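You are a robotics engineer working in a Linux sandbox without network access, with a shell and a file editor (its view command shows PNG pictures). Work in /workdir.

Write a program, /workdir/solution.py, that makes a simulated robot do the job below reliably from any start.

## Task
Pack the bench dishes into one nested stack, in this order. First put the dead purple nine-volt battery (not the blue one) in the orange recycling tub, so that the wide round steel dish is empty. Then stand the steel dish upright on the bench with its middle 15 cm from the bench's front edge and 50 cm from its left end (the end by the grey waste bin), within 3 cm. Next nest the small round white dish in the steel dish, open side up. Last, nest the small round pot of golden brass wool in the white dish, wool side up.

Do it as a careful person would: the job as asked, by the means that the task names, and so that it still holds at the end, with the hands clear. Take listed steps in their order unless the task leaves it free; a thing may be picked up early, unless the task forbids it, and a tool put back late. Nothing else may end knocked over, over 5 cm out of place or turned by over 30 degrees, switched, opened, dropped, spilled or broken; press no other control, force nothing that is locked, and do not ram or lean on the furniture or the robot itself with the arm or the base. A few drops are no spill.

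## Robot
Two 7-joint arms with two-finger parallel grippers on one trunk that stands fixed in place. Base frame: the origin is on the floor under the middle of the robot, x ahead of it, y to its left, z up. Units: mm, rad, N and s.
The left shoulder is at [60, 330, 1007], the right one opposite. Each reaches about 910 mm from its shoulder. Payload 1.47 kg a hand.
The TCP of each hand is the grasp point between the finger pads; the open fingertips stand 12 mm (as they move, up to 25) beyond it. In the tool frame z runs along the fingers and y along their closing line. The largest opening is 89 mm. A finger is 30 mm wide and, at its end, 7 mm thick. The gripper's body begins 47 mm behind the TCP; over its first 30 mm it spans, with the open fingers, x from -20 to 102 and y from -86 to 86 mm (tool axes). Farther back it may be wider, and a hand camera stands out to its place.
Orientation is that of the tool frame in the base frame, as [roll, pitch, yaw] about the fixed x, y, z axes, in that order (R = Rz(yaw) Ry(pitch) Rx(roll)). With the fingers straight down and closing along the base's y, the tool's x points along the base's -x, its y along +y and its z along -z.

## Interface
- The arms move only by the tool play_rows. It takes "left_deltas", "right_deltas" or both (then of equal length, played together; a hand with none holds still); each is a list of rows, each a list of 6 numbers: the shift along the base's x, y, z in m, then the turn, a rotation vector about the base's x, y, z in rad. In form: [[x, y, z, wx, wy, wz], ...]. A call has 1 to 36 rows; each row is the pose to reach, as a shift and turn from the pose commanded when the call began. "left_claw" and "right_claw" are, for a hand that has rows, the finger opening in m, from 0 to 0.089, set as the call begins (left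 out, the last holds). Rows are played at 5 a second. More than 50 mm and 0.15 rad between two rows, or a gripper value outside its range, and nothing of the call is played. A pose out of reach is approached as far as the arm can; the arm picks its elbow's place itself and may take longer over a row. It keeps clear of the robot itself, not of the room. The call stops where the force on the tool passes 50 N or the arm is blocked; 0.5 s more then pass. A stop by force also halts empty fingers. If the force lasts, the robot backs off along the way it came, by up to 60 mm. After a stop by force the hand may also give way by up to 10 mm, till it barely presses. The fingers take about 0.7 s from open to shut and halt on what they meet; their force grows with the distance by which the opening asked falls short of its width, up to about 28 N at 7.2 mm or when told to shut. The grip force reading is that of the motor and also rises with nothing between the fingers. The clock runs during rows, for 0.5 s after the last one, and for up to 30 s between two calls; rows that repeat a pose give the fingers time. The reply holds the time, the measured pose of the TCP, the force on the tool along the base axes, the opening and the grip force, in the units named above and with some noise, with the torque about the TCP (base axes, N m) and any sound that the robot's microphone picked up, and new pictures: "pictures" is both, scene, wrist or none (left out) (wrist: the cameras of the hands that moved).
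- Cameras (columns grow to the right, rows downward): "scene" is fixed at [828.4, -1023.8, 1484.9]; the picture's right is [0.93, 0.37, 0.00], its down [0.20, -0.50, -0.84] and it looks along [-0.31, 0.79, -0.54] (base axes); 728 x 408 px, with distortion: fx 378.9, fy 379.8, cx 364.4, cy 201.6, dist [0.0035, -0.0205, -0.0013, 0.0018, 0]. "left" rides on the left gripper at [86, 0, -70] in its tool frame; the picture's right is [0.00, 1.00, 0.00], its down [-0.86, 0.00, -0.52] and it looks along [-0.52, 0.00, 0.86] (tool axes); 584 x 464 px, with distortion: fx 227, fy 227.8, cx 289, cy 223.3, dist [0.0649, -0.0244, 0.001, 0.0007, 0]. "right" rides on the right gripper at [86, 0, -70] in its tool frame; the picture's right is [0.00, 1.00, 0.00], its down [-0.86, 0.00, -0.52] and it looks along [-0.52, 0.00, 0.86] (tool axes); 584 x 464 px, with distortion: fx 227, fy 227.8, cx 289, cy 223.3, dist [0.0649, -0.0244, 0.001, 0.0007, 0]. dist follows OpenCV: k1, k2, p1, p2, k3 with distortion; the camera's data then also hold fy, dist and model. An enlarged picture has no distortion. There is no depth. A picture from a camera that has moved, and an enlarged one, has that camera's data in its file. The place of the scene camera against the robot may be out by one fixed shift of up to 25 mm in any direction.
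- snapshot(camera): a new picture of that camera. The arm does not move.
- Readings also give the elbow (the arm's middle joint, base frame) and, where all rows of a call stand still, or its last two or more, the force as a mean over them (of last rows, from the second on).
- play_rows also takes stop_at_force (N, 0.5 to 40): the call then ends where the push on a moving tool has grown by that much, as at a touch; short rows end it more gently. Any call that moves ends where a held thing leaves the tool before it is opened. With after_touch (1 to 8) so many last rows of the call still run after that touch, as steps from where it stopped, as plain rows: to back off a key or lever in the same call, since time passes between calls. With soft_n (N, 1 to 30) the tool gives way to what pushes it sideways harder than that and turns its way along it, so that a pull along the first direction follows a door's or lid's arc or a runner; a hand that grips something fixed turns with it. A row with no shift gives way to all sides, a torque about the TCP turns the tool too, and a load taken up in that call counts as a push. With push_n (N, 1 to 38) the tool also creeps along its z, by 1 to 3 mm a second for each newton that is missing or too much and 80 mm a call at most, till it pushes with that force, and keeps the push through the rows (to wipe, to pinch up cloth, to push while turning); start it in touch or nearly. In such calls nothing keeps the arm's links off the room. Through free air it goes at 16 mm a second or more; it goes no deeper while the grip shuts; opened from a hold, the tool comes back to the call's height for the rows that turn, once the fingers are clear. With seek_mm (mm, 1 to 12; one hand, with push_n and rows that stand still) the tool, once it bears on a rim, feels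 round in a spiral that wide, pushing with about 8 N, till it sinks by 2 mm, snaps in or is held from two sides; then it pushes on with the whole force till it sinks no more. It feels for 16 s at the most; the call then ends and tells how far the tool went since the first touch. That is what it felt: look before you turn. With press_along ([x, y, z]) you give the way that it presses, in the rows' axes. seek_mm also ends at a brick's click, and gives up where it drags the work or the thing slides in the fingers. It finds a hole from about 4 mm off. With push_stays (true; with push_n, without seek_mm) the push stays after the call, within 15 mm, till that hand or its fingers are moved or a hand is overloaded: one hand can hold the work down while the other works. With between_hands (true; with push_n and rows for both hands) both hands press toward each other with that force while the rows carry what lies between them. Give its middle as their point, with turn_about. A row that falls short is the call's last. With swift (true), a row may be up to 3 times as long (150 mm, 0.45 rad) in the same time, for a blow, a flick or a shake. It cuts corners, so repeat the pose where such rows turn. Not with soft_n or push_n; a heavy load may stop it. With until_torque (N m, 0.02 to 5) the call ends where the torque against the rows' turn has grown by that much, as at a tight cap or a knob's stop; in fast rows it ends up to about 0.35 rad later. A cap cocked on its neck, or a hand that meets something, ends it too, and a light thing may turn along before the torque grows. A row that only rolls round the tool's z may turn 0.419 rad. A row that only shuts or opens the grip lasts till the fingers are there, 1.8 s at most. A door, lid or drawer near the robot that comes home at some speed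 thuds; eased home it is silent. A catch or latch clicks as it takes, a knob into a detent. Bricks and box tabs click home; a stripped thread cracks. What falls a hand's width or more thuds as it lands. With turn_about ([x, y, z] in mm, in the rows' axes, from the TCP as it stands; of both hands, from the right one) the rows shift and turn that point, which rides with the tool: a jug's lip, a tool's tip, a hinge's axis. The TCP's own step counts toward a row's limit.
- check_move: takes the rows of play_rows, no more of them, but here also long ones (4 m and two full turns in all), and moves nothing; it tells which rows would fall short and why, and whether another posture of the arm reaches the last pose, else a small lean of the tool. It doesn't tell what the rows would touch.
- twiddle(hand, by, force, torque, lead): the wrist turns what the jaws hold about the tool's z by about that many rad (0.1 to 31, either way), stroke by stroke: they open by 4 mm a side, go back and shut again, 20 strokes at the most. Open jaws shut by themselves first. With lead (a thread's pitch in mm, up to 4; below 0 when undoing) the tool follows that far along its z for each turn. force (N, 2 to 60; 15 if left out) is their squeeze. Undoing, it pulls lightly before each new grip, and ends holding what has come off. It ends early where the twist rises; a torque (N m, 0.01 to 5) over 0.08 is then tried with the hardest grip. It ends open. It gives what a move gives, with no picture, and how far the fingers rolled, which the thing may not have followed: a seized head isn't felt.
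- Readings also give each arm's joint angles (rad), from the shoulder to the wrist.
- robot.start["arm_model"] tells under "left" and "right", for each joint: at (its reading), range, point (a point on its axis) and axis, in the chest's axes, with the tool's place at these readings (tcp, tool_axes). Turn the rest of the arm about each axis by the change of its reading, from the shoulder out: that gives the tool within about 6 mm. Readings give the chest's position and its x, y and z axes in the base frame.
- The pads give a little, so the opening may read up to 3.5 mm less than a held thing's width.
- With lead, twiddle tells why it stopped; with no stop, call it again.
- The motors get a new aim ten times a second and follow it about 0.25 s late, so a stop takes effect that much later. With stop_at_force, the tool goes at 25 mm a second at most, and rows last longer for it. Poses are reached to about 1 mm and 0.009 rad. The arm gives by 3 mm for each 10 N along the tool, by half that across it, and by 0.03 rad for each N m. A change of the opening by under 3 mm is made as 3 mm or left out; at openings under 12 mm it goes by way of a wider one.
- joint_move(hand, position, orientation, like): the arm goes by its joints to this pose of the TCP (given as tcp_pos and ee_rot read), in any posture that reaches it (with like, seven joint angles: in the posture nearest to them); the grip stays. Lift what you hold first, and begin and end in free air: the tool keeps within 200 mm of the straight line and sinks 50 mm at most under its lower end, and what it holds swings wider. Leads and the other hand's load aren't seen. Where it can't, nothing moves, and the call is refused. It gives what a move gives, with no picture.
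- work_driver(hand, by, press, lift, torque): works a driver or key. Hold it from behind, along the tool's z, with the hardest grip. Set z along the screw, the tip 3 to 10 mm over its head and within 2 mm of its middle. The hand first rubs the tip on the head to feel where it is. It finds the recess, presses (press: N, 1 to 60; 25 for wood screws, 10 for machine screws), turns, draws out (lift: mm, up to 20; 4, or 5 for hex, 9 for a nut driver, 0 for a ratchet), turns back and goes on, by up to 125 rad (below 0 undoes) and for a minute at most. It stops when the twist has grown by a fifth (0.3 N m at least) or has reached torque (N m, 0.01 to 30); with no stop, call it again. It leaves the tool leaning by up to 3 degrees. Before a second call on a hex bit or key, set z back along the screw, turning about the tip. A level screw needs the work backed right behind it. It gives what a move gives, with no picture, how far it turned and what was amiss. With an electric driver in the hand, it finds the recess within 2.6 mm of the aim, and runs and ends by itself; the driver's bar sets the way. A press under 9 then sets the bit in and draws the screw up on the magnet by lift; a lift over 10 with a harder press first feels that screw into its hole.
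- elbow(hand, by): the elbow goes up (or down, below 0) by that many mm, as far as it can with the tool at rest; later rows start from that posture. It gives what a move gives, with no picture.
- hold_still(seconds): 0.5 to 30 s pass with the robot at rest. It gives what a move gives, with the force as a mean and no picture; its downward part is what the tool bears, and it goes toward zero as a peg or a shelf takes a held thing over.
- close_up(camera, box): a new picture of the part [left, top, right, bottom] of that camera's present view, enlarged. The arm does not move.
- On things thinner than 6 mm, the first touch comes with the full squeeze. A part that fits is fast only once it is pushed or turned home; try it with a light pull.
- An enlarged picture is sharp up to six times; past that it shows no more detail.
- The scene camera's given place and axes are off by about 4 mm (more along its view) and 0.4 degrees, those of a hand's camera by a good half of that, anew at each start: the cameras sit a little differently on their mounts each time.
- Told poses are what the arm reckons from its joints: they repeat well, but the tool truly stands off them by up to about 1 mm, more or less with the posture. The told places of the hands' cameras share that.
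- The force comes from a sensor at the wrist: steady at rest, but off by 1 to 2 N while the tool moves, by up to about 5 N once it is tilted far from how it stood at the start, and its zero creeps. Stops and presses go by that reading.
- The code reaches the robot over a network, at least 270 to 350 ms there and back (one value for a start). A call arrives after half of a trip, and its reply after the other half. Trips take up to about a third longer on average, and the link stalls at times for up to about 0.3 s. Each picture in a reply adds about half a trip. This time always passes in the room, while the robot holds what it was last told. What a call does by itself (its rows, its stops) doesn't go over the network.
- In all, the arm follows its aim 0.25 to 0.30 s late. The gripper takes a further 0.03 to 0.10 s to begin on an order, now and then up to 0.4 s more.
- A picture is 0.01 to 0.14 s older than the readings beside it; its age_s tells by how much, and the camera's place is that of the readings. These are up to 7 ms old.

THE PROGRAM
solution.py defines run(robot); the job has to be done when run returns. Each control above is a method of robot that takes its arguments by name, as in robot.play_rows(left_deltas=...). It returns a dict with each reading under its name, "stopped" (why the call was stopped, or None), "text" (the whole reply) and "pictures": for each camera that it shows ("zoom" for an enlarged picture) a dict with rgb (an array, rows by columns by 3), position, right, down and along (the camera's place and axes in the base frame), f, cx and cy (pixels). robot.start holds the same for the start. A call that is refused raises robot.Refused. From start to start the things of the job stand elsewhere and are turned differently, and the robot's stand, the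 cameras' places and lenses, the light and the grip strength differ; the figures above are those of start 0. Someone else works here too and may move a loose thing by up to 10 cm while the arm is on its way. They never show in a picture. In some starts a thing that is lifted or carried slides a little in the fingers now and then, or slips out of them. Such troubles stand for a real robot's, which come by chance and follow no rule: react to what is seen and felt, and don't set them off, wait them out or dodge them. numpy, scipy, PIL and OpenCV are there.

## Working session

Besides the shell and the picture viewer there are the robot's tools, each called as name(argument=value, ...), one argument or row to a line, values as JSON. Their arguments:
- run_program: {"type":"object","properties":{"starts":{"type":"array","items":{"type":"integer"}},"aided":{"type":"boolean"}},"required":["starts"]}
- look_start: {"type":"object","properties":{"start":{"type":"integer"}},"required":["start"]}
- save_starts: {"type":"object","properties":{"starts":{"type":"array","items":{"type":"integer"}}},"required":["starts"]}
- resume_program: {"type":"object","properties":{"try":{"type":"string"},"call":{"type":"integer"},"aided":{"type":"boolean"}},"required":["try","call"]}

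Start 0 reads:
clock: 0.0
left_tcp_pos: [352.1, 603.9, 1184.0]
left_ee_rot: [3.142, 0.0, 3.142]
left_force: [0.0, 0.0, 0.0]
left_torque: [0.0, 0.0, 0.0]
left_width: 88.8
left_grasp_force: 0.2
left_joint angles: [-0.761, -0.188, 0.007, 1.613, 0.002, 1.717, 2.388]
left_elbow: [57.9, 328.0, 1305.0]
right_tcp_pos: [369.1, -129.9, 1190.7]
right_ee_rot: [3.141, 0.0, -3.141]
right_force: [0.0, 0.0, 0.0]
right_torque: [0.0, 0.0, 0.0]
right_width: 88.8
right_grasp_force: 0.1
right_joint angles: [1.016, -0.307, -0.335, 1.682, -0.101, 1.749, -2.464]
right_elbow: [53.0, -373.8, 1301.0]
chest position: [-0.0, -0.1, 1007.0]
chest axes: [[1.0, -0.0002, 0.0], [0.0002, 1.0, 0.0], [0.0, 0.0, 1.0]]
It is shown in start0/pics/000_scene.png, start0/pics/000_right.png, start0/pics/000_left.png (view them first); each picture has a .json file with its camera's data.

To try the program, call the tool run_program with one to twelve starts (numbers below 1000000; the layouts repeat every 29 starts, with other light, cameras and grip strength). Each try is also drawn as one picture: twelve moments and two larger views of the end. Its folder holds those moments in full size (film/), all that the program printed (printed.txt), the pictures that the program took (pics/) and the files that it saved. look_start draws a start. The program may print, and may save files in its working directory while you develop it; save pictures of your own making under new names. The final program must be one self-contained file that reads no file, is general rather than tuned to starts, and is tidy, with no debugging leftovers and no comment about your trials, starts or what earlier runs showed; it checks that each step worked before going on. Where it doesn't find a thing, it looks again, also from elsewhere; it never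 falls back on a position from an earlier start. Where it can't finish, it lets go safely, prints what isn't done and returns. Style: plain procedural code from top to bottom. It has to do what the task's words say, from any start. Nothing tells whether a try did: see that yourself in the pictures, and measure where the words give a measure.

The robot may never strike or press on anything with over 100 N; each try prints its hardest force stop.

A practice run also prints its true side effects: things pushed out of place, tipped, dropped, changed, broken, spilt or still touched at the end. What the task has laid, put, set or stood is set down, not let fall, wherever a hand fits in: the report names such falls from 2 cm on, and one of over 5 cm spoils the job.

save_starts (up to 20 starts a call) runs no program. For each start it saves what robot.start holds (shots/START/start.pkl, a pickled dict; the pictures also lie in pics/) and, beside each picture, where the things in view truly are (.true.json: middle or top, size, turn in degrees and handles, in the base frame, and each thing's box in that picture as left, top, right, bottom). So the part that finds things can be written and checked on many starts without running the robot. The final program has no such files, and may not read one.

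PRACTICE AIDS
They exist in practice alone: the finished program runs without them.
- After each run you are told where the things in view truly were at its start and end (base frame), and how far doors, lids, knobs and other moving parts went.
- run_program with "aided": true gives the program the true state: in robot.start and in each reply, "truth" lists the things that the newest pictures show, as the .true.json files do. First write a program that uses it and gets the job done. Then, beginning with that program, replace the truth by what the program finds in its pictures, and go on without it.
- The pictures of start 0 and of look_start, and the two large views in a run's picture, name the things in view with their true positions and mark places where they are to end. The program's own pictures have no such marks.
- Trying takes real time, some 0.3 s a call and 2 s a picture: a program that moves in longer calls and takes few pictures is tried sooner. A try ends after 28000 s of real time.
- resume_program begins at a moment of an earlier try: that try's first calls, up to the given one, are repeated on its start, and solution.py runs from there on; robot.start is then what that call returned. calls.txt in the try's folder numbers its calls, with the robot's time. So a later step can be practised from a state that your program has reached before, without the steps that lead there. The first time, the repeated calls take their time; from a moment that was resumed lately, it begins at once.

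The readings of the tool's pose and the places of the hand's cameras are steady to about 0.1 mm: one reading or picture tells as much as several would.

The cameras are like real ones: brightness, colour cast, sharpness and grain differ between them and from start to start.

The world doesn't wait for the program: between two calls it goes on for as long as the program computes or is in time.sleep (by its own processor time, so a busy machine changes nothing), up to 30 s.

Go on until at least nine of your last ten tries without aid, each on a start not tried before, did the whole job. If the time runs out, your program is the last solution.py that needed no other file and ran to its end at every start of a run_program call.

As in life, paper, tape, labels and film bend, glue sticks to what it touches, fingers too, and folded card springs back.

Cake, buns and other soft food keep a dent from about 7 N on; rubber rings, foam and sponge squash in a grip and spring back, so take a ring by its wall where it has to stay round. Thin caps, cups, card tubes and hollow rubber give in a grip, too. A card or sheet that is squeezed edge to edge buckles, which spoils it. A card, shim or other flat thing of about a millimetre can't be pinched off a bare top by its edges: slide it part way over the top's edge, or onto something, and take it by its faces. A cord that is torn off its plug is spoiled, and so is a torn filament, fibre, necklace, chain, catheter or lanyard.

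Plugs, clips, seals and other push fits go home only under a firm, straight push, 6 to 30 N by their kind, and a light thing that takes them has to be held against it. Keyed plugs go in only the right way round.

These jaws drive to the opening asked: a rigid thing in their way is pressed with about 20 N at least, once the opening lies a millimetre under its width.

```bash
cd /workdir; ls -laR . | head -50; cat start0/pics/*.json; nproc; python3 -V; python3 -c "import numpy, scipy, cv2, PIL; print(numpy.__version__, scipy.__version__, cv2.__version__, PIL.__version__)"
```

```text
.:
total 16
drwxr-xr-x  4 agent agent 4096 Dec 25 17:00 .
drwxr-xr-x 22 root  root  4096 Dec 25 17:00 ..
drwxr-xr-x  2 agent agent 4096 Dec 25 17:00 pics
drwxr-xr-x  3 agent agent 4096 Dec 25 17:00 start0

./pics:
total 8
drwxr-xr-x 2 agent agent 4096 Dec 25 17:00 .
drwxr-xr-x 4 agent agent 4096 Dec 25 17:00 ..

./start0:
total 12
drwxr-xr-x 3 agent agent 4096 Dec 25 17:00 .
drwxr-xr-x 4 agent agent 4096 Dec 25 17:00 ..
drwxr-xr-x 2 agent agent 4096 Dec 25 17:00 pics

./start0/pics:
total 1252
drwxr-xr-x 2 agent agent   4096 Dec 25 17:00 .
drwxr-xr-x 3 agent agent   4096 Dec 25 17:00 ..
-rw-r--r-- 1 agent agent    271 Jan  1  1970 000_left.json
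-rw-r--r-- 1 agent agent 396273 Jan  1  1970 000_left.png
-rw-r--r-- 1 agent agent    273 Jan  1  1970 000_right.json
-rw-r--r-- 1 agent agent 351283 Jan  1  1970 000_right.png
-rw-r--r-- 1 agent agent    275 Jan  1  1970 000_scene.json
-rw-r--r-- 1 agent agent 511732 Jan  1  1970 000_scene.png
{"position": [266.6, 603.9, 1254.5], "right": [-0.0004, 1.0, -0.0011], "down": [0.8567, 0.001, 0.5158], "along": [0.5158, -0.0008, -0.8567], "f": 227.0, "cx": 289.0, "cy": 223.3, "fy": 227.8, "dist": [0.0649, -0.0244, 0.001, 0.0007, 0], "model": "radial", "age_s": 0.048}{"position": [283.9, -130.1, 1261.1], "right": [-0.0011, 1.0, -0.0011], "down": [0.8566, 0.0016, 0.5159], "along": [0.5159, -0.0004, -0.8566], "f": 227.0, "cx": 289.0, "cy": 223.3, "fy": 227.8, "dist": [0.0649, -0.0244, 0.001, 0.0007, 0], "model": "radial", "age_s": 0.028}{"position": [828.4, -1023.8, 1484.9], "right": [0.9294, 0.3691, 0.0], "down": [0.1976, -0.4975, -0.8447], "along": [-0.3118, 0.785, -0.5353], "f": 378.9, "cx": 364.4, "cy": 201.6, "fy": 379.8, "dist": [0.0035, -0.0205, -0.0013, 0.0018, 0], "model": "radial", "age_s": 0.029}2
Python 3.13.15
2.3.5 1.16.1 4.12.0 12.3.0
```

View /workdir/start0/pics/000_scene.png

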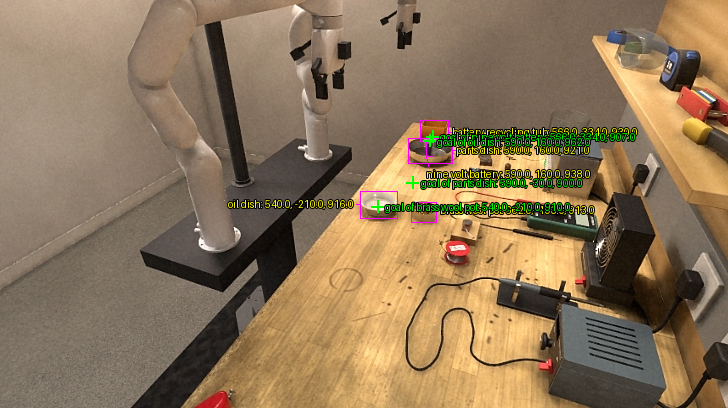

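View /workdir/start0/pics/000_right.png

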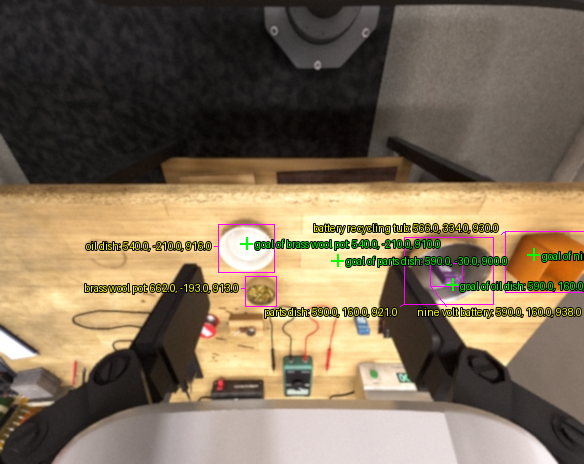

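View /workdir/start0/pics/000_left.png

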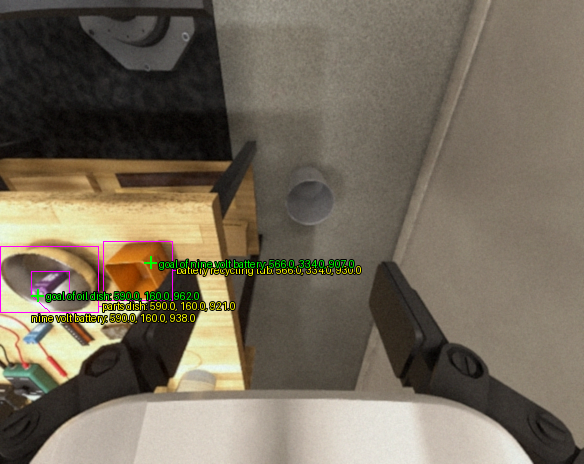

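save_starts(
  starts=[0,1,2,3,4,5,6,7,8,9,10,11,12,13,14,15,16,17,18,19],
)

```text
shots/0: start.pkl, pics/000_scene.true.json, pics/000_right.true.json, pics/000_left.true.json
shots/1: start.pkl, pics/000_scene.true.json, pics/000_right.true.json, pics/000_left.true.json
shots/2: start.pkl, pics/000_scene.true.json, pics/000_right.true.json, pics/000_left.true.json
shots/3: start.pkl, pics/000_scene.true.json, pics/000_right.true.json, pics/000_left.true.json
shots/4: start.pkl, pics/000_scene.true.json, pics/000_right.true.json, pics/000_left.true.json
shots/5: start.pkl, pics/000_scene.true.json, pics/000_right.true.json, pics/000_left.true.json
shots/6: start.pkl, pics/000_scene.true.json, pics/000_right.true.json, pics/000_left.true.json
shots/7: start.pkl, pics/000_scene.true.json, pics/000_right.true.json, pics/000_left.true.json
shots/8: start.pkl, pics/000_scene.true.json, pics/000_right.true.json, pics/000_left.true.json
shots/9: start.pkl, pics/000_scene.true.json, pics/000_right.true.json, pics/000_left.true.json
shots/10: start.pkl, pics/000_scene.true.json, pics/000_right.true.json, pics/000_left.true.json
shots/11: start.pkl, pics/000_scene.true.json, pics/000_right.true.json, pics/000_left.true.json
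shots/12: start.pkl, pics/000_scene.true.json, pics/000_right.true.json, pics/000_left.true.json
shots/13: start.pkl, pics/000_scene.true.json, pics/000_right.true.json, pics/000_left.true.json
shots/14: start.pkl, pics/000_scene.true.json, pics/000_right.true.json, pics/000_left.true.json
shots/15: start.pkl, pics/000_scene.true.json, pics/000_right.true.json, pics/000_left.true.json
shots/16: start.pkl, pics/000_scene.true.json, pics/000_right.true.json, pics/000_left.true.json
shots/17: start.pkl, pics/000_scene.true.json, pics/000_right.true.json, pics/000_left.true.json
shots/18: start.pkl, pics/000_scene.true.json, pics/000_right.true.json, pics/000_left.true.json
shots/19: start.pkl, pics/000_scene.true.json, pics/000_right.true.json, pics/000_left.true.json
```

```bash
cd /workdir; ls shots/0 shots/0/pics; cat shots/0/pics/000_scene.true.json; echo; python3 -c "
import pickle
s=pickle.load(open('shots/0/start.pkl','rb'))
for k,v in s.items():
    if k=='pictures':
        for c,p in v.items(): print(c,{a:(b if a!='rgb' else b.shape) for a,b in p.items()})
    else: print(k,':',v)
"
```

```text
shots/0:
pics
start.pkl

shots/0/pics:
000_left.json
000_left.png
000_left.true.json
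000_right.json
000_right.png
000_right.true.json
000_scene.json
000_scene.png
000_scene.true.json
{"time_s": 0.0, "things": [{"name": "nine volt battery", "centre": [590.0, 160.0, 938.0], "size": [26.0, 18.0, 48.0], "yaw": -90.0, "tilt": 0, "foot_top_z": [914.0, 962.0], "box": [426, 140, 433, 156]}, {"name": "battery recycling tub", "centre": [566.0, 334.0, 930.0], "size": [90.0, 70.0, 60.0], "yaw": -176.0, "tilt": 0, "foot_top_z": [900.0, 960.0], "box": [420, 120, 448, 141]}, {"name": "parts dish", "centre": [590.0, 160.0, 921.0], "size": [150.0, 146.0, 42.0], "yaw": -90.0, "tilt": 0, "foot_top_z": [900.0, 942.0], "box": [408, 138, 452, 163]}, {"name": "bare bench front", "top": [590.0, -120.0, 900.0], "size": [1080.0, 240.0], "yaw": -90.0}, {"name": "oil dish", "centre": [540.0, -210.0, 916.0], "size": [100.0, 98.0, 32.0], "yaw": 145.0, "tilt": 0, "foot_top_z": [900.0, 932.0], "box": [360, 191, 397, 218]}, {"name": "brass wool pot", "centre": [662.0, -193.0, 913.0], "size": [64.0, 64.0, 26.0], "yaw": -161.0, "tilt": 0, "foot_top_z": [900.0, 926.0], "box": [411, 202, 436, 222]}]}
stopped : None
text : clock: 0.0
left_tcp_pos: [352.1, 603.9, 1184.0]
left_ee_rot: [3.142, 0.0, 3.142]
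left_force: [0.0, 0.0, 0.0]
left_torque: [0.0, 0.0, 0.0]
left_width: 88.8
left_grasp_force: 0.2
left_joint angles: [-0.761, -0.188, 0.007, 1.613, 0.002, 1.717, 2.388]
left_elbow: [57.9, 328.0, 1305.0]
right_tcp_pos: [369.1, -129.9, 1190.7]
right_ee_rot: [3.141, 0.0, -3.141]
right_force: [0.0, 0.0, 0.0]
right_torque: [0.0, 0.0, 0.0]
right_width: 88.8
right_grasp_force: 0.1
right_joint angles: [1.016, -0.307, -0.335, 1.682, -0.101, 1.749, -2.464]
right_elbow: [53.0, -373.8, 1301.0]
chest position: [-0.0, -0.1, 1007.0]
chest axes: [[1.0, -0.0002, 0.0], [0.0002, 1.0, 0.0], [0.0, 0.0, 1.0]]
clock : 0.0
left_tcp_pos : [352.1, 603.9, 1184.0]
left_ee_rot : [3.142, 0.0, 3.142]
left_force : [0.0, 0.0, 0.0]
left_torque : [0.0, 0.0, 0.0]
left_width : 88.8
left_grasp_force : 0.2
left_joint angles : [-0.761, -0.188, 0.007, 1.613, 0.002, 1.717, 2.388]
left_elbow : [57.9, 328.0, 1305.0]
right_tcp_pos : [369.1, -129.9, 1190.7]
right_ee_rot : [3.141, 0.0, -3.141]
right_force : [0.0, 0.0, 0.0]
right_torque : [0.0, 0.0, 0.0]
right_width : 88.8
right_grasp_force : 0.1
right_joint angles : [1.016, -0.307, -0.335, 1.682, -0.101, 1.749, -2.464]
right_elbow : [53.0, -373.8, 1301.0]
chest position : [-0.0, -0.1, 1007.0]
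chest axes : [[1.0, -0.0002, 0.0], [0.0002, 1.0, 0.0], [0.0, 0.0, 1.0]]
scene {'position': array([  828.4, -1023.8,  1484.9]), 'right': array([0.9294, 0.3691, 0.    ]), 'down': array([ 0.1976, -0.4975, -0.8447]), 'along': array([-0.3118,  0.785 , -0.5353]), 'f': 378.9, 'cx': 364.4, 'cy': 201.6, 'fy': 379.8, 'dist': array([ 0.0035, -0.0205, -0.0013,  0.0018,  0.    ]), 'model': 'radial', 'age_s': 0.029, 'rgb': (408, 728, 3)}
right {'position': array([ 283.9, -130.1, 1261.1]), 'right': array([-0.0011,  1.    , -0.0011]), 'down': array([0.8566, 0.0016, 0.5159]), 'along': array([ 5.159e-01, -4.000e-04, -8.566e-01]), 'f': 227.0, 'cx': 289.0, 'cy': 223.3, 'fy': 227.8, 'dist': array([ 0.0649, -0.0244,  0.001 ,  0.0007,  0.    ]), 'model': 'radial', 'age_s': 0.028, 'rgb': (464, 584, 3)}
left {'position': array([ 266.6,  603.9, 1254.5]), 'right': array([-4.0e-04,  1.0e+00, -1.1e-03]), 'down': array([0.8567, 0.001 , 0.5158]), 'along': array([ 5.158e-01, -8.000e-04, -8.567e-01]), 'f': 227.0, 'cx': 289.0, 'cy': 223.3, 'fy': 227.8, 'dist': array([ 0.0649, -0.0244,  0.001 ,  0.0007,  0.    ]), 'model': 'radial', 'age_s': 0.048, 'rgb': (464, 584, 3)}
arm_model : {'left': {'at': [-0.76079, -0.1878, 0.00663, 1.61321, 0.00105, 1.71671, 2.38761], 'range': [[-3.05433, 3.05433], [-2.02458, 2.05949], [-3.05433, 3.05433], [-0.05236, 3.15905], [-3.05433, 3.05433], [-1.65806, 3.10669], [-3.05433, 3.05433]], 'point': [[60.0, 330.0, 0.0], [60.0, 330.0, 0.0], [20.4, 292.3, 287.9], [58.0, 327.6, 297.6], [296.9, 551.8, 423.9], [296.9, 551.8, 423.9], [352.3, 603.9, 326.9]], 'axis': [[0.0, 0.0, -1.0], [-0.6894, 0.7243, 0.0], [0.1352, 0.1287, -0.9824], [-0.6847, 0.7288, 0.0012], [-0.7213, -0.6773, -0.1449], [-0.6846, 0.7289, 0.0003], [0.0006, 0.0001, 1.0]], 'slides': [False, False, False, False, False,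 False, False], 'tcp': [352.2, 603.8, 177.1], 'tool_axes': [[-1.0, -0.0001, 0.0006], [-0.0001, 1.0, -0.0001], [-0.0006, -0.0001, -1.0]]}, 'right': {'at': [1.01491, -0.30631, -0.33441, 1.6832, -0.10053, 1.7483, -2.4651], 'range': [[-3.05433, 3.05433], [-2.02458, 2.05949], [-3.05433, 3.05433], [-0.05236, 3.15905], [-3.05433, 3.05433], [-1.65806, 3.10669], [-3.05433, 3.05433]], 'point': [[60.0, -330.0, 0.0], [60.0, -330.0, 0.0], [13.4, -405.1, 279.4], [53.0, -374.0, 294.3], [310.0, -177.3, 430.6], [310.0, -177.3, 430.6], [369.2, -129.7, 333.6]], 'axis': [[0.0, 0.0, 1.0], [-0.8495, 0.5277, 0.0], [-0.1591, -0.2562, 0.9534], [-0.6373, 0.7642, 0.099], [0.7671, 0.6169, 0.1762], [-0.6267, 0.7793, 0.0002], [-0.0003, 0.0, -1.0]], 'slides': [False, False, False, False, False, False, False], 'tcp': [369.1, -129.7, 183.8], 'tool_axes': [[-1.0, -0.0007, 0.0003], [-0.0007, 1.0, 0.0], [-0.0003, 0.0, -1.0]]}}
```

save_starts(
  starts=[20,21,22,23,24,25,26,27,28,29,30,31,32,33,34,35,36,37,38,39],
)

```text
shots/20: start.pkl, pics/000_scene.true.json, pics/000_right.true.json, pics/000_left.true.json
shots/21: start.pkl, pics/000_scene.true.json, pics/000_right.true.json, pics/000_left.true.json
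shots/22: start.pkl, pics/000_scene.true.json, pics/000_right.true.json, pics/000_left.true.json
shots/23: start.pkl, pics/000_scene.true.json, pics/000_right.true.json, pics/000_left.true.json
shots/24: start.pkl, pics/000_scene.true.json, pics/000_right.true.json, pics/000_left.true.json
shots/25: start.pkl, pics/000_scene.true.json, pics/000_right.true.json, pics/000_left.true.json
shots/26: start.pkl, pics/000_scene.true.json, pics/000_right.true.json, pics/000_left.true.json
shots/27: start.pkl, pics/000_scene.true.json, pics/000_right.true.json, pics/000_left.true.json
shots/28: start.pkl, pics/000_scene.true.json, pics/000_right.true.json, pics/000_left.true.json
shots/29: start.pkl, pics/000_scene.true.json, pics/000_right.true.json, pics/000_left.true.json
shots/30: start.pkl, pics/000_scene.true.json, pics/000_right.true.json, pics/000_left.true.json
shots/31: start.pkl, pics/000_scene.true.json, pics/000_right.true.json, pics/000_left.true.json
shots/32: start.pkl, pics/000_scene.true.json, pics/000_right.true.json, pics/000_left.true.json
shots/33: start.pkl, pics/000_scene.true.json, pics/000_right.true.json, pics/000_left.true.json
shots/34: start.pkl, pics/000_scene.true.json, pics/000_right.true.json, pics/000_left.true.json
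shots/35: start.pkl, pics/000_scene.true.json, pics/000_right.true.json, pics/000_left.true.json
shots/36: start.pkl, pics/000_scene.true.json, pics/000_right.true.json, pics/000_left.true.json
shots/37: start.pkl, pics/000_scene.true.json, pics/000_right.true.json, pics/000_left.true.json
shots/38: start.pkl, pics/000_scene.true.json, pics/000_right.true.json, pics/000_left.true.json
shots/39: start.pkl, pics/000_scene.true.json, pics/000_right.true.json, pics/000_left.true.json
```

```bash
cd /workdir; cat > show_truth.py <<'E'
import json,pickle,sys,os
for i in range(40):
    if not os.path.exists(f'shots/{i}'): continue
    T={}
    for c in ('scene','left','right'):
        for t in json.load(open(f'shots/{i}/pics/000_{c}.true.json'))['things']: T[t['name']]=t
    s=pickle.load(open(f'shots/{i}/start.pkl','rb'))
    print(i,'L',s['left_tcp_pos'],'R',s['right_tcp_pos'],'cam',s['pictures']['scene']['position'], s['chest position'])
    for n,t in T.items(): print('    ',n,t.get('centre',t.get('top')),t['size'],t['yaw'],t.get('tilt'),t.get('foot_top_z'))
E
python3 show_truth.py | head -150
```

```text
0 L [352.1, 603.9, 1184.0] R [369.1, -129.9, 1190.7] cam [  828.4 -1023.8  1484.9] [-0.0, -0.1, 1007.0]
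     nine volt battery [590.0, 160.0, 938.0] [26.0, 18.0, 48.0] -90.0 0 [914.0, 962.0]
     battery recycling tub [566.0, 334.0, 930.0] [90.0, 70.0, 60.0] -176.0 0 [900.0, 960.0]
     parts dish [590.0, 160.0, 921.0] [150.0, 146.0, 42.0] -90.0 0 [900.0, 942.0]
     bare bench front [590.0, -120.0, 900.0] [1080.0, 240.0] -90.0 None None
     oil dish [540.0, -210.0, 916.0] [100.0, 98.0, 32.0] 145.0 0 [900.0, 932.0]
     brass wool pot [662.0, -193.0, 913.0] [64.0, 64.0, 26.0] -161.0 0 [900.0, 926.0]
1 L [374.8, 113.6, 1215.7] R [357.6, -160.0, 1260.7] cam [  733.7 -1127.2  1245.9] [-0.1, 0.1, 1007.0]
     nine volt battery [640.0, 160.0, 938.0] [26.0, 18.0, 48.0] -90.0 0 [914.0, 962.0]
     battery recycling tub [732.0, 337.0, 930.0] [90.0, 70.0, 60.0] 176.0 0 [900.0, 960.0]
     parts dish [640.0, 160.0, 921.0] [150.0, 146.0, 42.0] -90.0 0 [900.0, 942.0]
     bare bench front [640.0, -120.0, 900.0] [1080.0, 240.0] -90.0 None None
     oil dish [582.0, -186.0, 916.0] [100.0, 98.0, 32.0] -169.0 0 [900.0, 932.0]
     brass wool pot [654.0, -314.0, 913.0] [64.0, 64.0, 26.0] 31.0 0 [900.0, 926.0]
2 L [370.5, 127.3, 1228.0] R [349.1, -177.3, 1240.0] cam [  641.4 -1186.6  1247.3] [0.2, -0.0, 1006.9]
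     nine volt battery [590.0, 110.0, 938.0] [26.0, 18.0, 48.0] -90.0 0 [914.0, 962.0]
     battery recycling tub [500.0, 359.0, 930.0] [90.0, 70.0, 60.0] 64.0 0 [900.0, 960.0]
     parts dish [590.0, 110.0, 921.0] [150.0, 146.0, 42.0] -90.0 0 [900.0, 942.0]
     bare bench front [590.0, -170.0, 900.0] [1080.0, 240.0] -90.0 None None
     oil dish [571.0, -235.0, 916.0] [100.0, 98.0, 32.0] 154.0 0 [900.0, 932.0]
     brass wool pot [530.0, -361.0, 913.0] [64.0, 64.0, 26.0] 11.0 0 [900.0, 926.0]
3 L [470.3, 643.3, 1179.8] R [351.4, -173.6, 1269.2] cam [  964.3 -1032.7  1358.4] [0.2, 0.0, 1007.0]
     nine volt battery [640.0, 160.0, 938.0] [26.0, 18.0, 48.0] -90.0 0 [914.0, 962.0]
     battery recycling tub [687.0, 338.0, 930.0] [90.0, 70.0, 60.0] -26.0 0 [900.0, 960.0]
     parts dish [640.0, 160.0, 921.0] [150.0, 146.0, 42.0] -90.0 0 [900.0, 942.0]
     bare bench front [640.0, -120.0, 900.0] [1080.0, 240.0] -90.0 None None
     oil dish [571.0, -311.0, 916.0] [100.0, 98.0, 32.0] -91.0 0 [900.0, 932.0]
     brass wool pot [563.0, -428.0, 913.0] [64.0, 64.0, 26.0] 112.0 0 [900.0, 926.0]
4 L [309.2, 81.6, 1275.1] R [351.8, -171.9, 1208.0] cam [1145.5 1016.9 1551.5] [-0.0, 0.1, 1007.0]
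     nine volt battery [590.0, 160.0, 938.0] [26.0, 18.0, 48.0] -90.0 0 [914.0, 962.0]
     battery recycling tub [639.0, 325.0, 930.0] [90.0, 70.0, 60.0] 112.0 0 [900.0, 960.0]
     parts dish [590.0, 160.0, 921.0] [150.0, 146.0, 42.0] -90.0 0 [900.0, 942.0]
     bare bench front [590.0, -120.0, 900.0] [1080.0, 240.0] -90.0 None None
     oil dish [528.0, -181.0, 916.0] [100.0, 98.0, 32.0] -84.0 0 [900.0, 932.0]
     brass wool pot [536.0, -483.0, 913.0] [64.0, 64.0, 26.0] 113.0 0 [900.0, 926.0]
5 L [358.4, 158.8, 1220.8] R [304.9, -99.2, 1274.9] cam [  141.5 -1029.6  1347.3] [0.1, 0.1, 1007.1]
     nine volt battery [540.0, 210.0, 938.0] [26.0, 18.0, 48.0] -90.0 0 [914.0, 962.0]
     battery recycling tub [615.0, 377.0, 930.0] [90.0, 70.0, 60.0] -144.0 0 [900.0, 960.0]
     parts dish [540.0, 210.0, 921.0] [150.0, 146.0, 42.0] -90.0 0 [900.0, 942.0]
     bare bench front [540.0, -70.0, 900.0] [1080.0, 240.0] -90.0 None None
     oil dish [468.0, -163.0, 916.0] [100.0, 98.0, 32.0] -93.0 0 [900.0, 932.0]
     brass wool pot [475.0, -495.0, 913.0] [64.0, 64.0, 26.0] 50.0 0 [900.0, 926.0]
6 L [303.4, 102.6, 1270.6] R [357.7, -159.0, 1195.7] cam [ 155.4 -999.1 1380.6] [-0.0, -0.2, 1007.0]
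     nine volt battery [590.0, 210.0, 938.0] [26.0, 18.0, 48.0] -90.0 0 [914.0, 962.0]
     battery recycling tub [554.0, 361.0, 930.0] [90.0, 70.0, 60.0] -12.0 0 [900.0, 960.0]
     parts dish [590.0, 210.0, 921.0] [150.0, 146.0, 42.0] -90.0 0 [900.0, 942.0]
     bare bench front [590.0, -70.0, 900.0] [1080.0, 240.0] -90.0 None None
     oil dish [569.0, -137.0, 916.0] [100.0, 98.0, 32.0] 110.0 0 [900.0, 932.0]
     brass wool pot [611.0, -460.0, 913.0] [64.0, 64.0, 26.0] -2.0 0 [900.0, 926.0]
7 L [344.6, 611.7, 1184.0] R [366.5, -136.8, 1189.6] cam [1211.6  783.9 1517.2] [-0.0, -0.1, 1007.0]
     nine volt battery [640.0, 210.0, 938.0] [26.0, 18.0, 48.0] -90.0 0 [914.0, 962.0]
     battery recycling tub [765.0, 425.0, 930.0] [90.0, 70.0, 60.0] 120.0 0 [900.0, 960.0]
     parts dish [640.0, 210.0, 921.0] [150.0, 146.0, 42.0] -90.0 0 [900.0, 942.0]
     bare bench front [640.0, -70.0, 900.0] [1080.0, 240.0] -90.0 None None
     oil dish [613.0, -173.0, 916.0] [100.0, 98.0, 32.0] -95.0 0 [900.0, 932.0]
     brass wool pot [656.0, -378.0, 913.0] [64.0, 64.0, 26.0] 125.0 0 [900.0, 926.0]
8 L [372.2, 120.3, 1188.8] R [329.9, -210.7, 1277.0] cam [ 933.3  753.6 1271.4] [0.1, 0.1, 1006.8]
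     nine volt battery [590.0, 110.0, 938.0] [26.0, 18.0, 48.0] -90.0 0 [914.0, 962.0]
     battery recycling tub [574.0, 246.0, 930.0] [90.0, 70.0, 60.0] -87.0 0 [900.0, 960.0]
     parts dish [590.0, 110.0, 921.0] [150.0, 146.0, 42.0] -90.0 0 [900.0, 942.0]
     bare bench front [590.0, -170.0, 900.0] [1080.0, 240.0] -90.0 None None
     oil dish [535.0, -237.0, 916.0] [100.0, 98.0, 32.0] 20.0 0 [900.0, 932.0]
     brass wool pot [529.0, -433.0, 913.0] [64.0, 64.0, 26.0] 74.0 0 [900.0, 926.0]
9 L [336.8, 619.7, 1213.0] R [373.0, -119.1, 1180.9] cam [ 637.5 1091.7 1271.7] [0.1, 0.0, 1006.9]
     nine volt battery [640.0, 210.0, 938.0] [26.0, 18.0, 48.0] -90.0 0 [914.0, 962.0]
     battery recycling tub [686.0, 432.0, 930.0] [90.0, 70.0, 60.0] -82.0 0 [900.0, 960.0]
     parts dish [640.0, 210.0, 921.0] [150.0, 146.0, 42.0] -90.0 0 [900.0, 942.0]
     bare bench front [640.0, -70.0, 900.0] [1080.0, 240.0] -90.0 None None
     oil dish [573.0, -164.0, 916.0] [100.0, 98.0, 32.0] -134.0 0 [900.0, 932.0]
     brass wool pot [572.0, -290.0, 913.0] [64.0, 64.0, 26.0] -154.0 0 [900.0, 926.0]
10 L [398.5, 544.1, 1173.1] R [310.5, -238.3, 1205.1] cam [  832.2 -1098.5  1410.8] [-0.1, -0.0, 1006.9]
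     nine volt battery [590.0, 110.0, 938.0] [26.0, 18.0, 48.0] -90.0 0 [914.0, 962.0]
     battery recycling tub [590.0, 311.0, 930.0] [90.0, 70.0, 60.0] 34.0 0 [900.0, 960.0]
     parts dish [590.0, 110.0, 921.0] [150.0, 146.0, 42.0] -90.0 0 [900.0, 942.0]
     bare bench front [590.0, -170.0, 900.0] [1080.0, 240.0] -90.0 None None
     oil dish [528.0, -324.0, 916.0] [100.0, 98.0, 32.0] 100.0 0 [900.0, 932.0]
     brass wool pot [611.0, -561.0, 913.0] [64.0, 64.0, 26.0] 24.0 0 [900.0, 926.0]
11 L [347.6, 180.5, 1268.2] R [378.6, -99.4, 1183.5] cam [ 965.7 -909.9 1421.2] [-0.1, -0.1, 1007.1]
     nine volt battery [540.0, 210.0, 938.0] [26.0, 18.0, 48.0] -90.0 0 [914.0, 962.0]
     battery recycling tub [646.0, 359.0, 930.0] [90.0, 70.0, 60.0] 42.0 0 [900.0, 960.0]
     parts dish [540.0, 210.0, 921.0] [150.0, 146.0, 42.0] -90.0 0 [900.0, 942.0]
     bare bench front [540.0, -70.0, 900.0] [1080.0, 240.0] -90.0 None None
     oil dish [474.0, -136.0, 916.0] [100.0, 98.0, 32.0] -113.0 0 [900.0, 932.0]
     brass wool pot [543.0, -282.0, 913.0] [64.0, 64.0, 26.0] 111.0 0 [900.0, 926.0]
12 L [360.3, 153.5, 1210.0] R [292.4, -132.2, 1269.2] cam [1096.9  674.1 1285. ] [-0.0, -0.1, 1007.0]
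     nine volt battery [540.0, 160.0, 938.0] [26.0, 18.0, 48.0] -90.0 0 [914.0, 962.0]
     battery recycling tub [645.0, 309.0, 930.0] [90.0, 70.0, 60.0] -172.0 0 [900.0, 960.0]
     parts dish [540.0, 160.0, 921.0] [150.0, 146.0, 42.0] -90.0 0 [900.0, 942.0]
     bare bench front [540.0, -120.0, 900.0] [1080.0, 240.0] -90.0 None None
     oil dish [499.0, -186.0, 916.0] [100.0, 98.0, 32.0] 99.0 0 [900.0, 932.0]
     brass wool pot [515.0, -499.0, 913.0] [64.0, 64.0, 26.0] 146.0 0 [900.0, 926.0]
13 L [374.6, 111.2, 1202.1] R [362.9, -147.5, 1231.5] cam [1149.1 -840.9 1473.9] [0.1, 0.0, 1007.1]
     nine volt battery [590.0, 160.0, 938.0] [26.0, 18.0, 48.0] -90.0 0 [914.0, 962.0]
     battery recycling tub [707.0, 306.0, 930.0] [90.0, 70.0, 60.0] 52.0 0 [900.0, 960.0]
     parts dish [590.0, 160.0, 921.0] [150.0, 146.0, 42.0] -90.0 0 [900.0, 942.0]
     bare bench front [590.0, -120.0, 900.0] [1080.0, 240.0] -90.0 None None
     oil dish [526.0, -188.0, 916.0] [100.0, 98.0, 32.0] 59.0 0 [900.0, 932.0]
     brass wool pot [477.0, -414.0, 913.0] [64.0, 64.0, 26.0] 58.0 0 [900.0, 926.0]
14 L [344.2, 186.0, 1227.4] R [373.0, -119.3, 1240.8] cam [ 760.5  900.6 1494.1] [-0.1, -0.0, 1007.2]
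     nine volt battery [640.0, 210.0, 938.0] [26.0, 18.0, 48.0] -90.0 0 [914.0, 962.0]
     battery recycling tub [604.0, 470.0, 930.0] [90.0, 70.0, 60.0] 175.0 0 [900.0, 960.0]
     parts dish [640.0, 210.0, 921.0] [150.0, 146.0, 42.0] -90.0 0 [900.0, 942.0]
     bare bench front [640.0, -70.0, 900.0] [1080.0, 240.0] -90.0 None None
     oil dish [618.0, -134.0, 916.0] [100.0, 98.0, 32.0] 171.0 0 [900.0, 932.0]
     brass wool pot [717.0, -463.0, 913.0] [64.0, 64.0, 26.0] 157.0 0 [900.0, 926.0]
15 L [380.4, 93.0, 1201.6] R [348.9, -178.3, 1228.0] cam [1232.9  918.5 1645. ] [-0.1, -0.1, 1007.0]
     nine volt battery [710.0, 35.0, 924.0] [26.0, 18.0, 48.0] -90.0 0 [900.0, 948.0]
     battery recycling tub [519.0, 396.0, 930.0] [90.0, 70.0, 60.0] 41.0 0 [900.0, 960.0]
     parts dish [540.0, 160.0, 921.0] [150.0, 146.0, 42.0] -90.0 0 [900.0, 942.0]
     bare bench front [540.0, -120.0, 900.0] [1080.0, 240.0] -90.0 None None
     oil dish [492.0, -205.0, 916.0] [100.0, 98.0, 32.0] 53.0 0 [900.0, 932.0]
     brass wool pot [621.0, -524.0, 913.0] [64.0, 64.0, 26.0] 24.0 0 [900.0, 926.0]
16 L [302.6, 105.7, 1267.8] R [338.5, -196.6, 1200.7] cam [ 878.2  814.4 1333.1] [0.0, 0.1, 1007.1]
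     nine volt battery [590.0, 160.0, 938.0] [26.0, 18.0, 48.0] -90.0 0 [914.0, 962.0]
     battery recycling tub [671.0, 336.0, 930.0] [90.0, 70.0, 60.0] 67.0 0 [900.0, 960.0]
     parts dish [590.0, 160.0, 921.0] [150.0, 146.0, 42.0] -90.0 0 [900.0, 942.0]
     bare bench front [590.0, -120.0, 900.0] [1080.0, 240.0] -90.0 None None
     oil dish [544.0, -316.0, 916.0] [100.0, 98.0, 32.0] 74.0 0 [900.0, 932.0]
     brass wool pot [587.0, -536.0, 913.0] [64.0, 64.0, 26.0] 153.0 0 [900.0, 926.0]
17 L [375.3, 111.6, 1177.6] R [340.7, -192.6, 1260.5] cam [ 671.2  826.5 1261.3] [-0.1, 0.0, 1007.1]
     nine volt battery [710.0, -15.0, 924.0] [26.0, 18.0, 48.0] -90.0 0 [900.0, 948.0]
     battery recycling tub [511.0, 249.0, 930.0] [90.0, 70.0, 60.0] 2.0 0 [900.0, 960.0]
     parts dish [540.0, 110.0, 921.0] [150.0, 146.0, 42.0] -90.0 0 [900.0, 942.0]
     bare bench front [540.0, -170.0, 900.0] [1080.0, 240.0] -90.0 None None
     oil dish [520.0, -271.0, 916.0] [100.0, 98.0, 32.0] 64.0 0 [900.0, 932.0]
     brass wool pot [508.0, -432.0, 913.0] [64.0, 64.0, 26.0] -42.0 0 [900.0, 926.0]
     grimy bridge cover [725.0, 150.0, 908.0] [60.0, 40.0, 16.0] -78.0 0 [900.0, 916.0]
     spare pickup [730.0, 50.0, 908.0] [30.0, 92.0, 16.0] -82.0 0 [900.0, 916.0]
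18 L [368.7, 133.4, 1180.0] R [346.0, -182.5, 1252.5] cam [ 768.1  796.  1457.9] [0.1, 0.2, 1007.0]
     nine volt battery [710.0, 35.0, 924.0] [26.0, 18.0, 48.0] -90.0 0 [900.0, 948.0]
     battery recycling tub [583.0, 316.0, 930.0] [90.0, 70.0, 60.0] 76.0 0 [900.0, 960.0]
     parts dish [540.0, 160.0, 921.0] [150.0, 146.0, 42.0] -90.0 0 [900.0, 942.0]
     bare bench front [540.0, -120.0, 900.0] [1080.0, 240.0] -90.0 None None
     oil dish [515.0, -220.0, 916.0] [100.0, 98.0, 32.0] 85.0 0 [900.0, 932.0]
     brass wool pot [501.0, -549.0, 913.0] [64.0, 64.0, 26.0] -32.0 0 [900.0, 926.0]
19 L [327.4, 214.8, 1254.1] R [297.5, -119.1, 1273.6] cam [ 859.6  856.9 1503.6] [0.0, -0.0, 1007.0]
     nine volt battery [640.0, 210.0, 938.0] [26.0, 18.0, 48.0] -90.0 0 [914.0, 962.0]
     battery recycling tub [637.0, 448.0, 930.0] [90.0, 70.0, 60.0] 161.0 0 [900.0, 960.0]
     parts dish [640.0, 210.0, 921.0] [150.0, 146.0, 42.0] -90.0 0 [900.0, 942.0]
     bare bench front [640.0, -70.0, 900.0] [1080.0, 240.0] -90.0 None None
     oil dish [583.0, -170.0, 916.0] [100.0, 98.0, 32.0] -92.0 0 [900.0, 932.0]
     brass wool pot [702.0, -173.0, 913.0] [64.0, 64.0, 26.0] 165.0 0 [900.0, 926.0]
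20 L [376.5, 106.3, 1212.3] R [355.6, -163.2, 1244.9] cam [  894.8 -1031.6  1296.3] [0.0, 0.0, 1007.1]
     nine volt battery [710.0, 35.0, 924.0] [26.0, 18.0, 48.0] -90.0 0 [900.0, 948.0]
     battery recycling tub [450.0, 326.0, 930.0] [90.0, 70.0, 60.0] -126.0 0 [900.0, 960.0]
     parts dish [540.0, 160.0, 921.0] [150.0, 146.0, 42.0] -90.0 0 [900.0, 942.0]
     bare bench front [540.0, -120.0, 900.0] [1080.0, 240.0] -90.0 None None
     oil dish [512.0, -202.0, 916.0] [100.0, 98.0, 32.0] -141.0 0 [900.0, 932.0]
     brass wool pot [456.0, -422.0, 913.0] [64.0, 64.0, 26.0] -52.0 0 [900.0, 926.0]
21 L [369.9, 128.9, 1186.4] R [358.1, -158.5, 1173.9] cam [ 465.5  897.9 1436. ] [0.0, -0.0, 1006.9]
```

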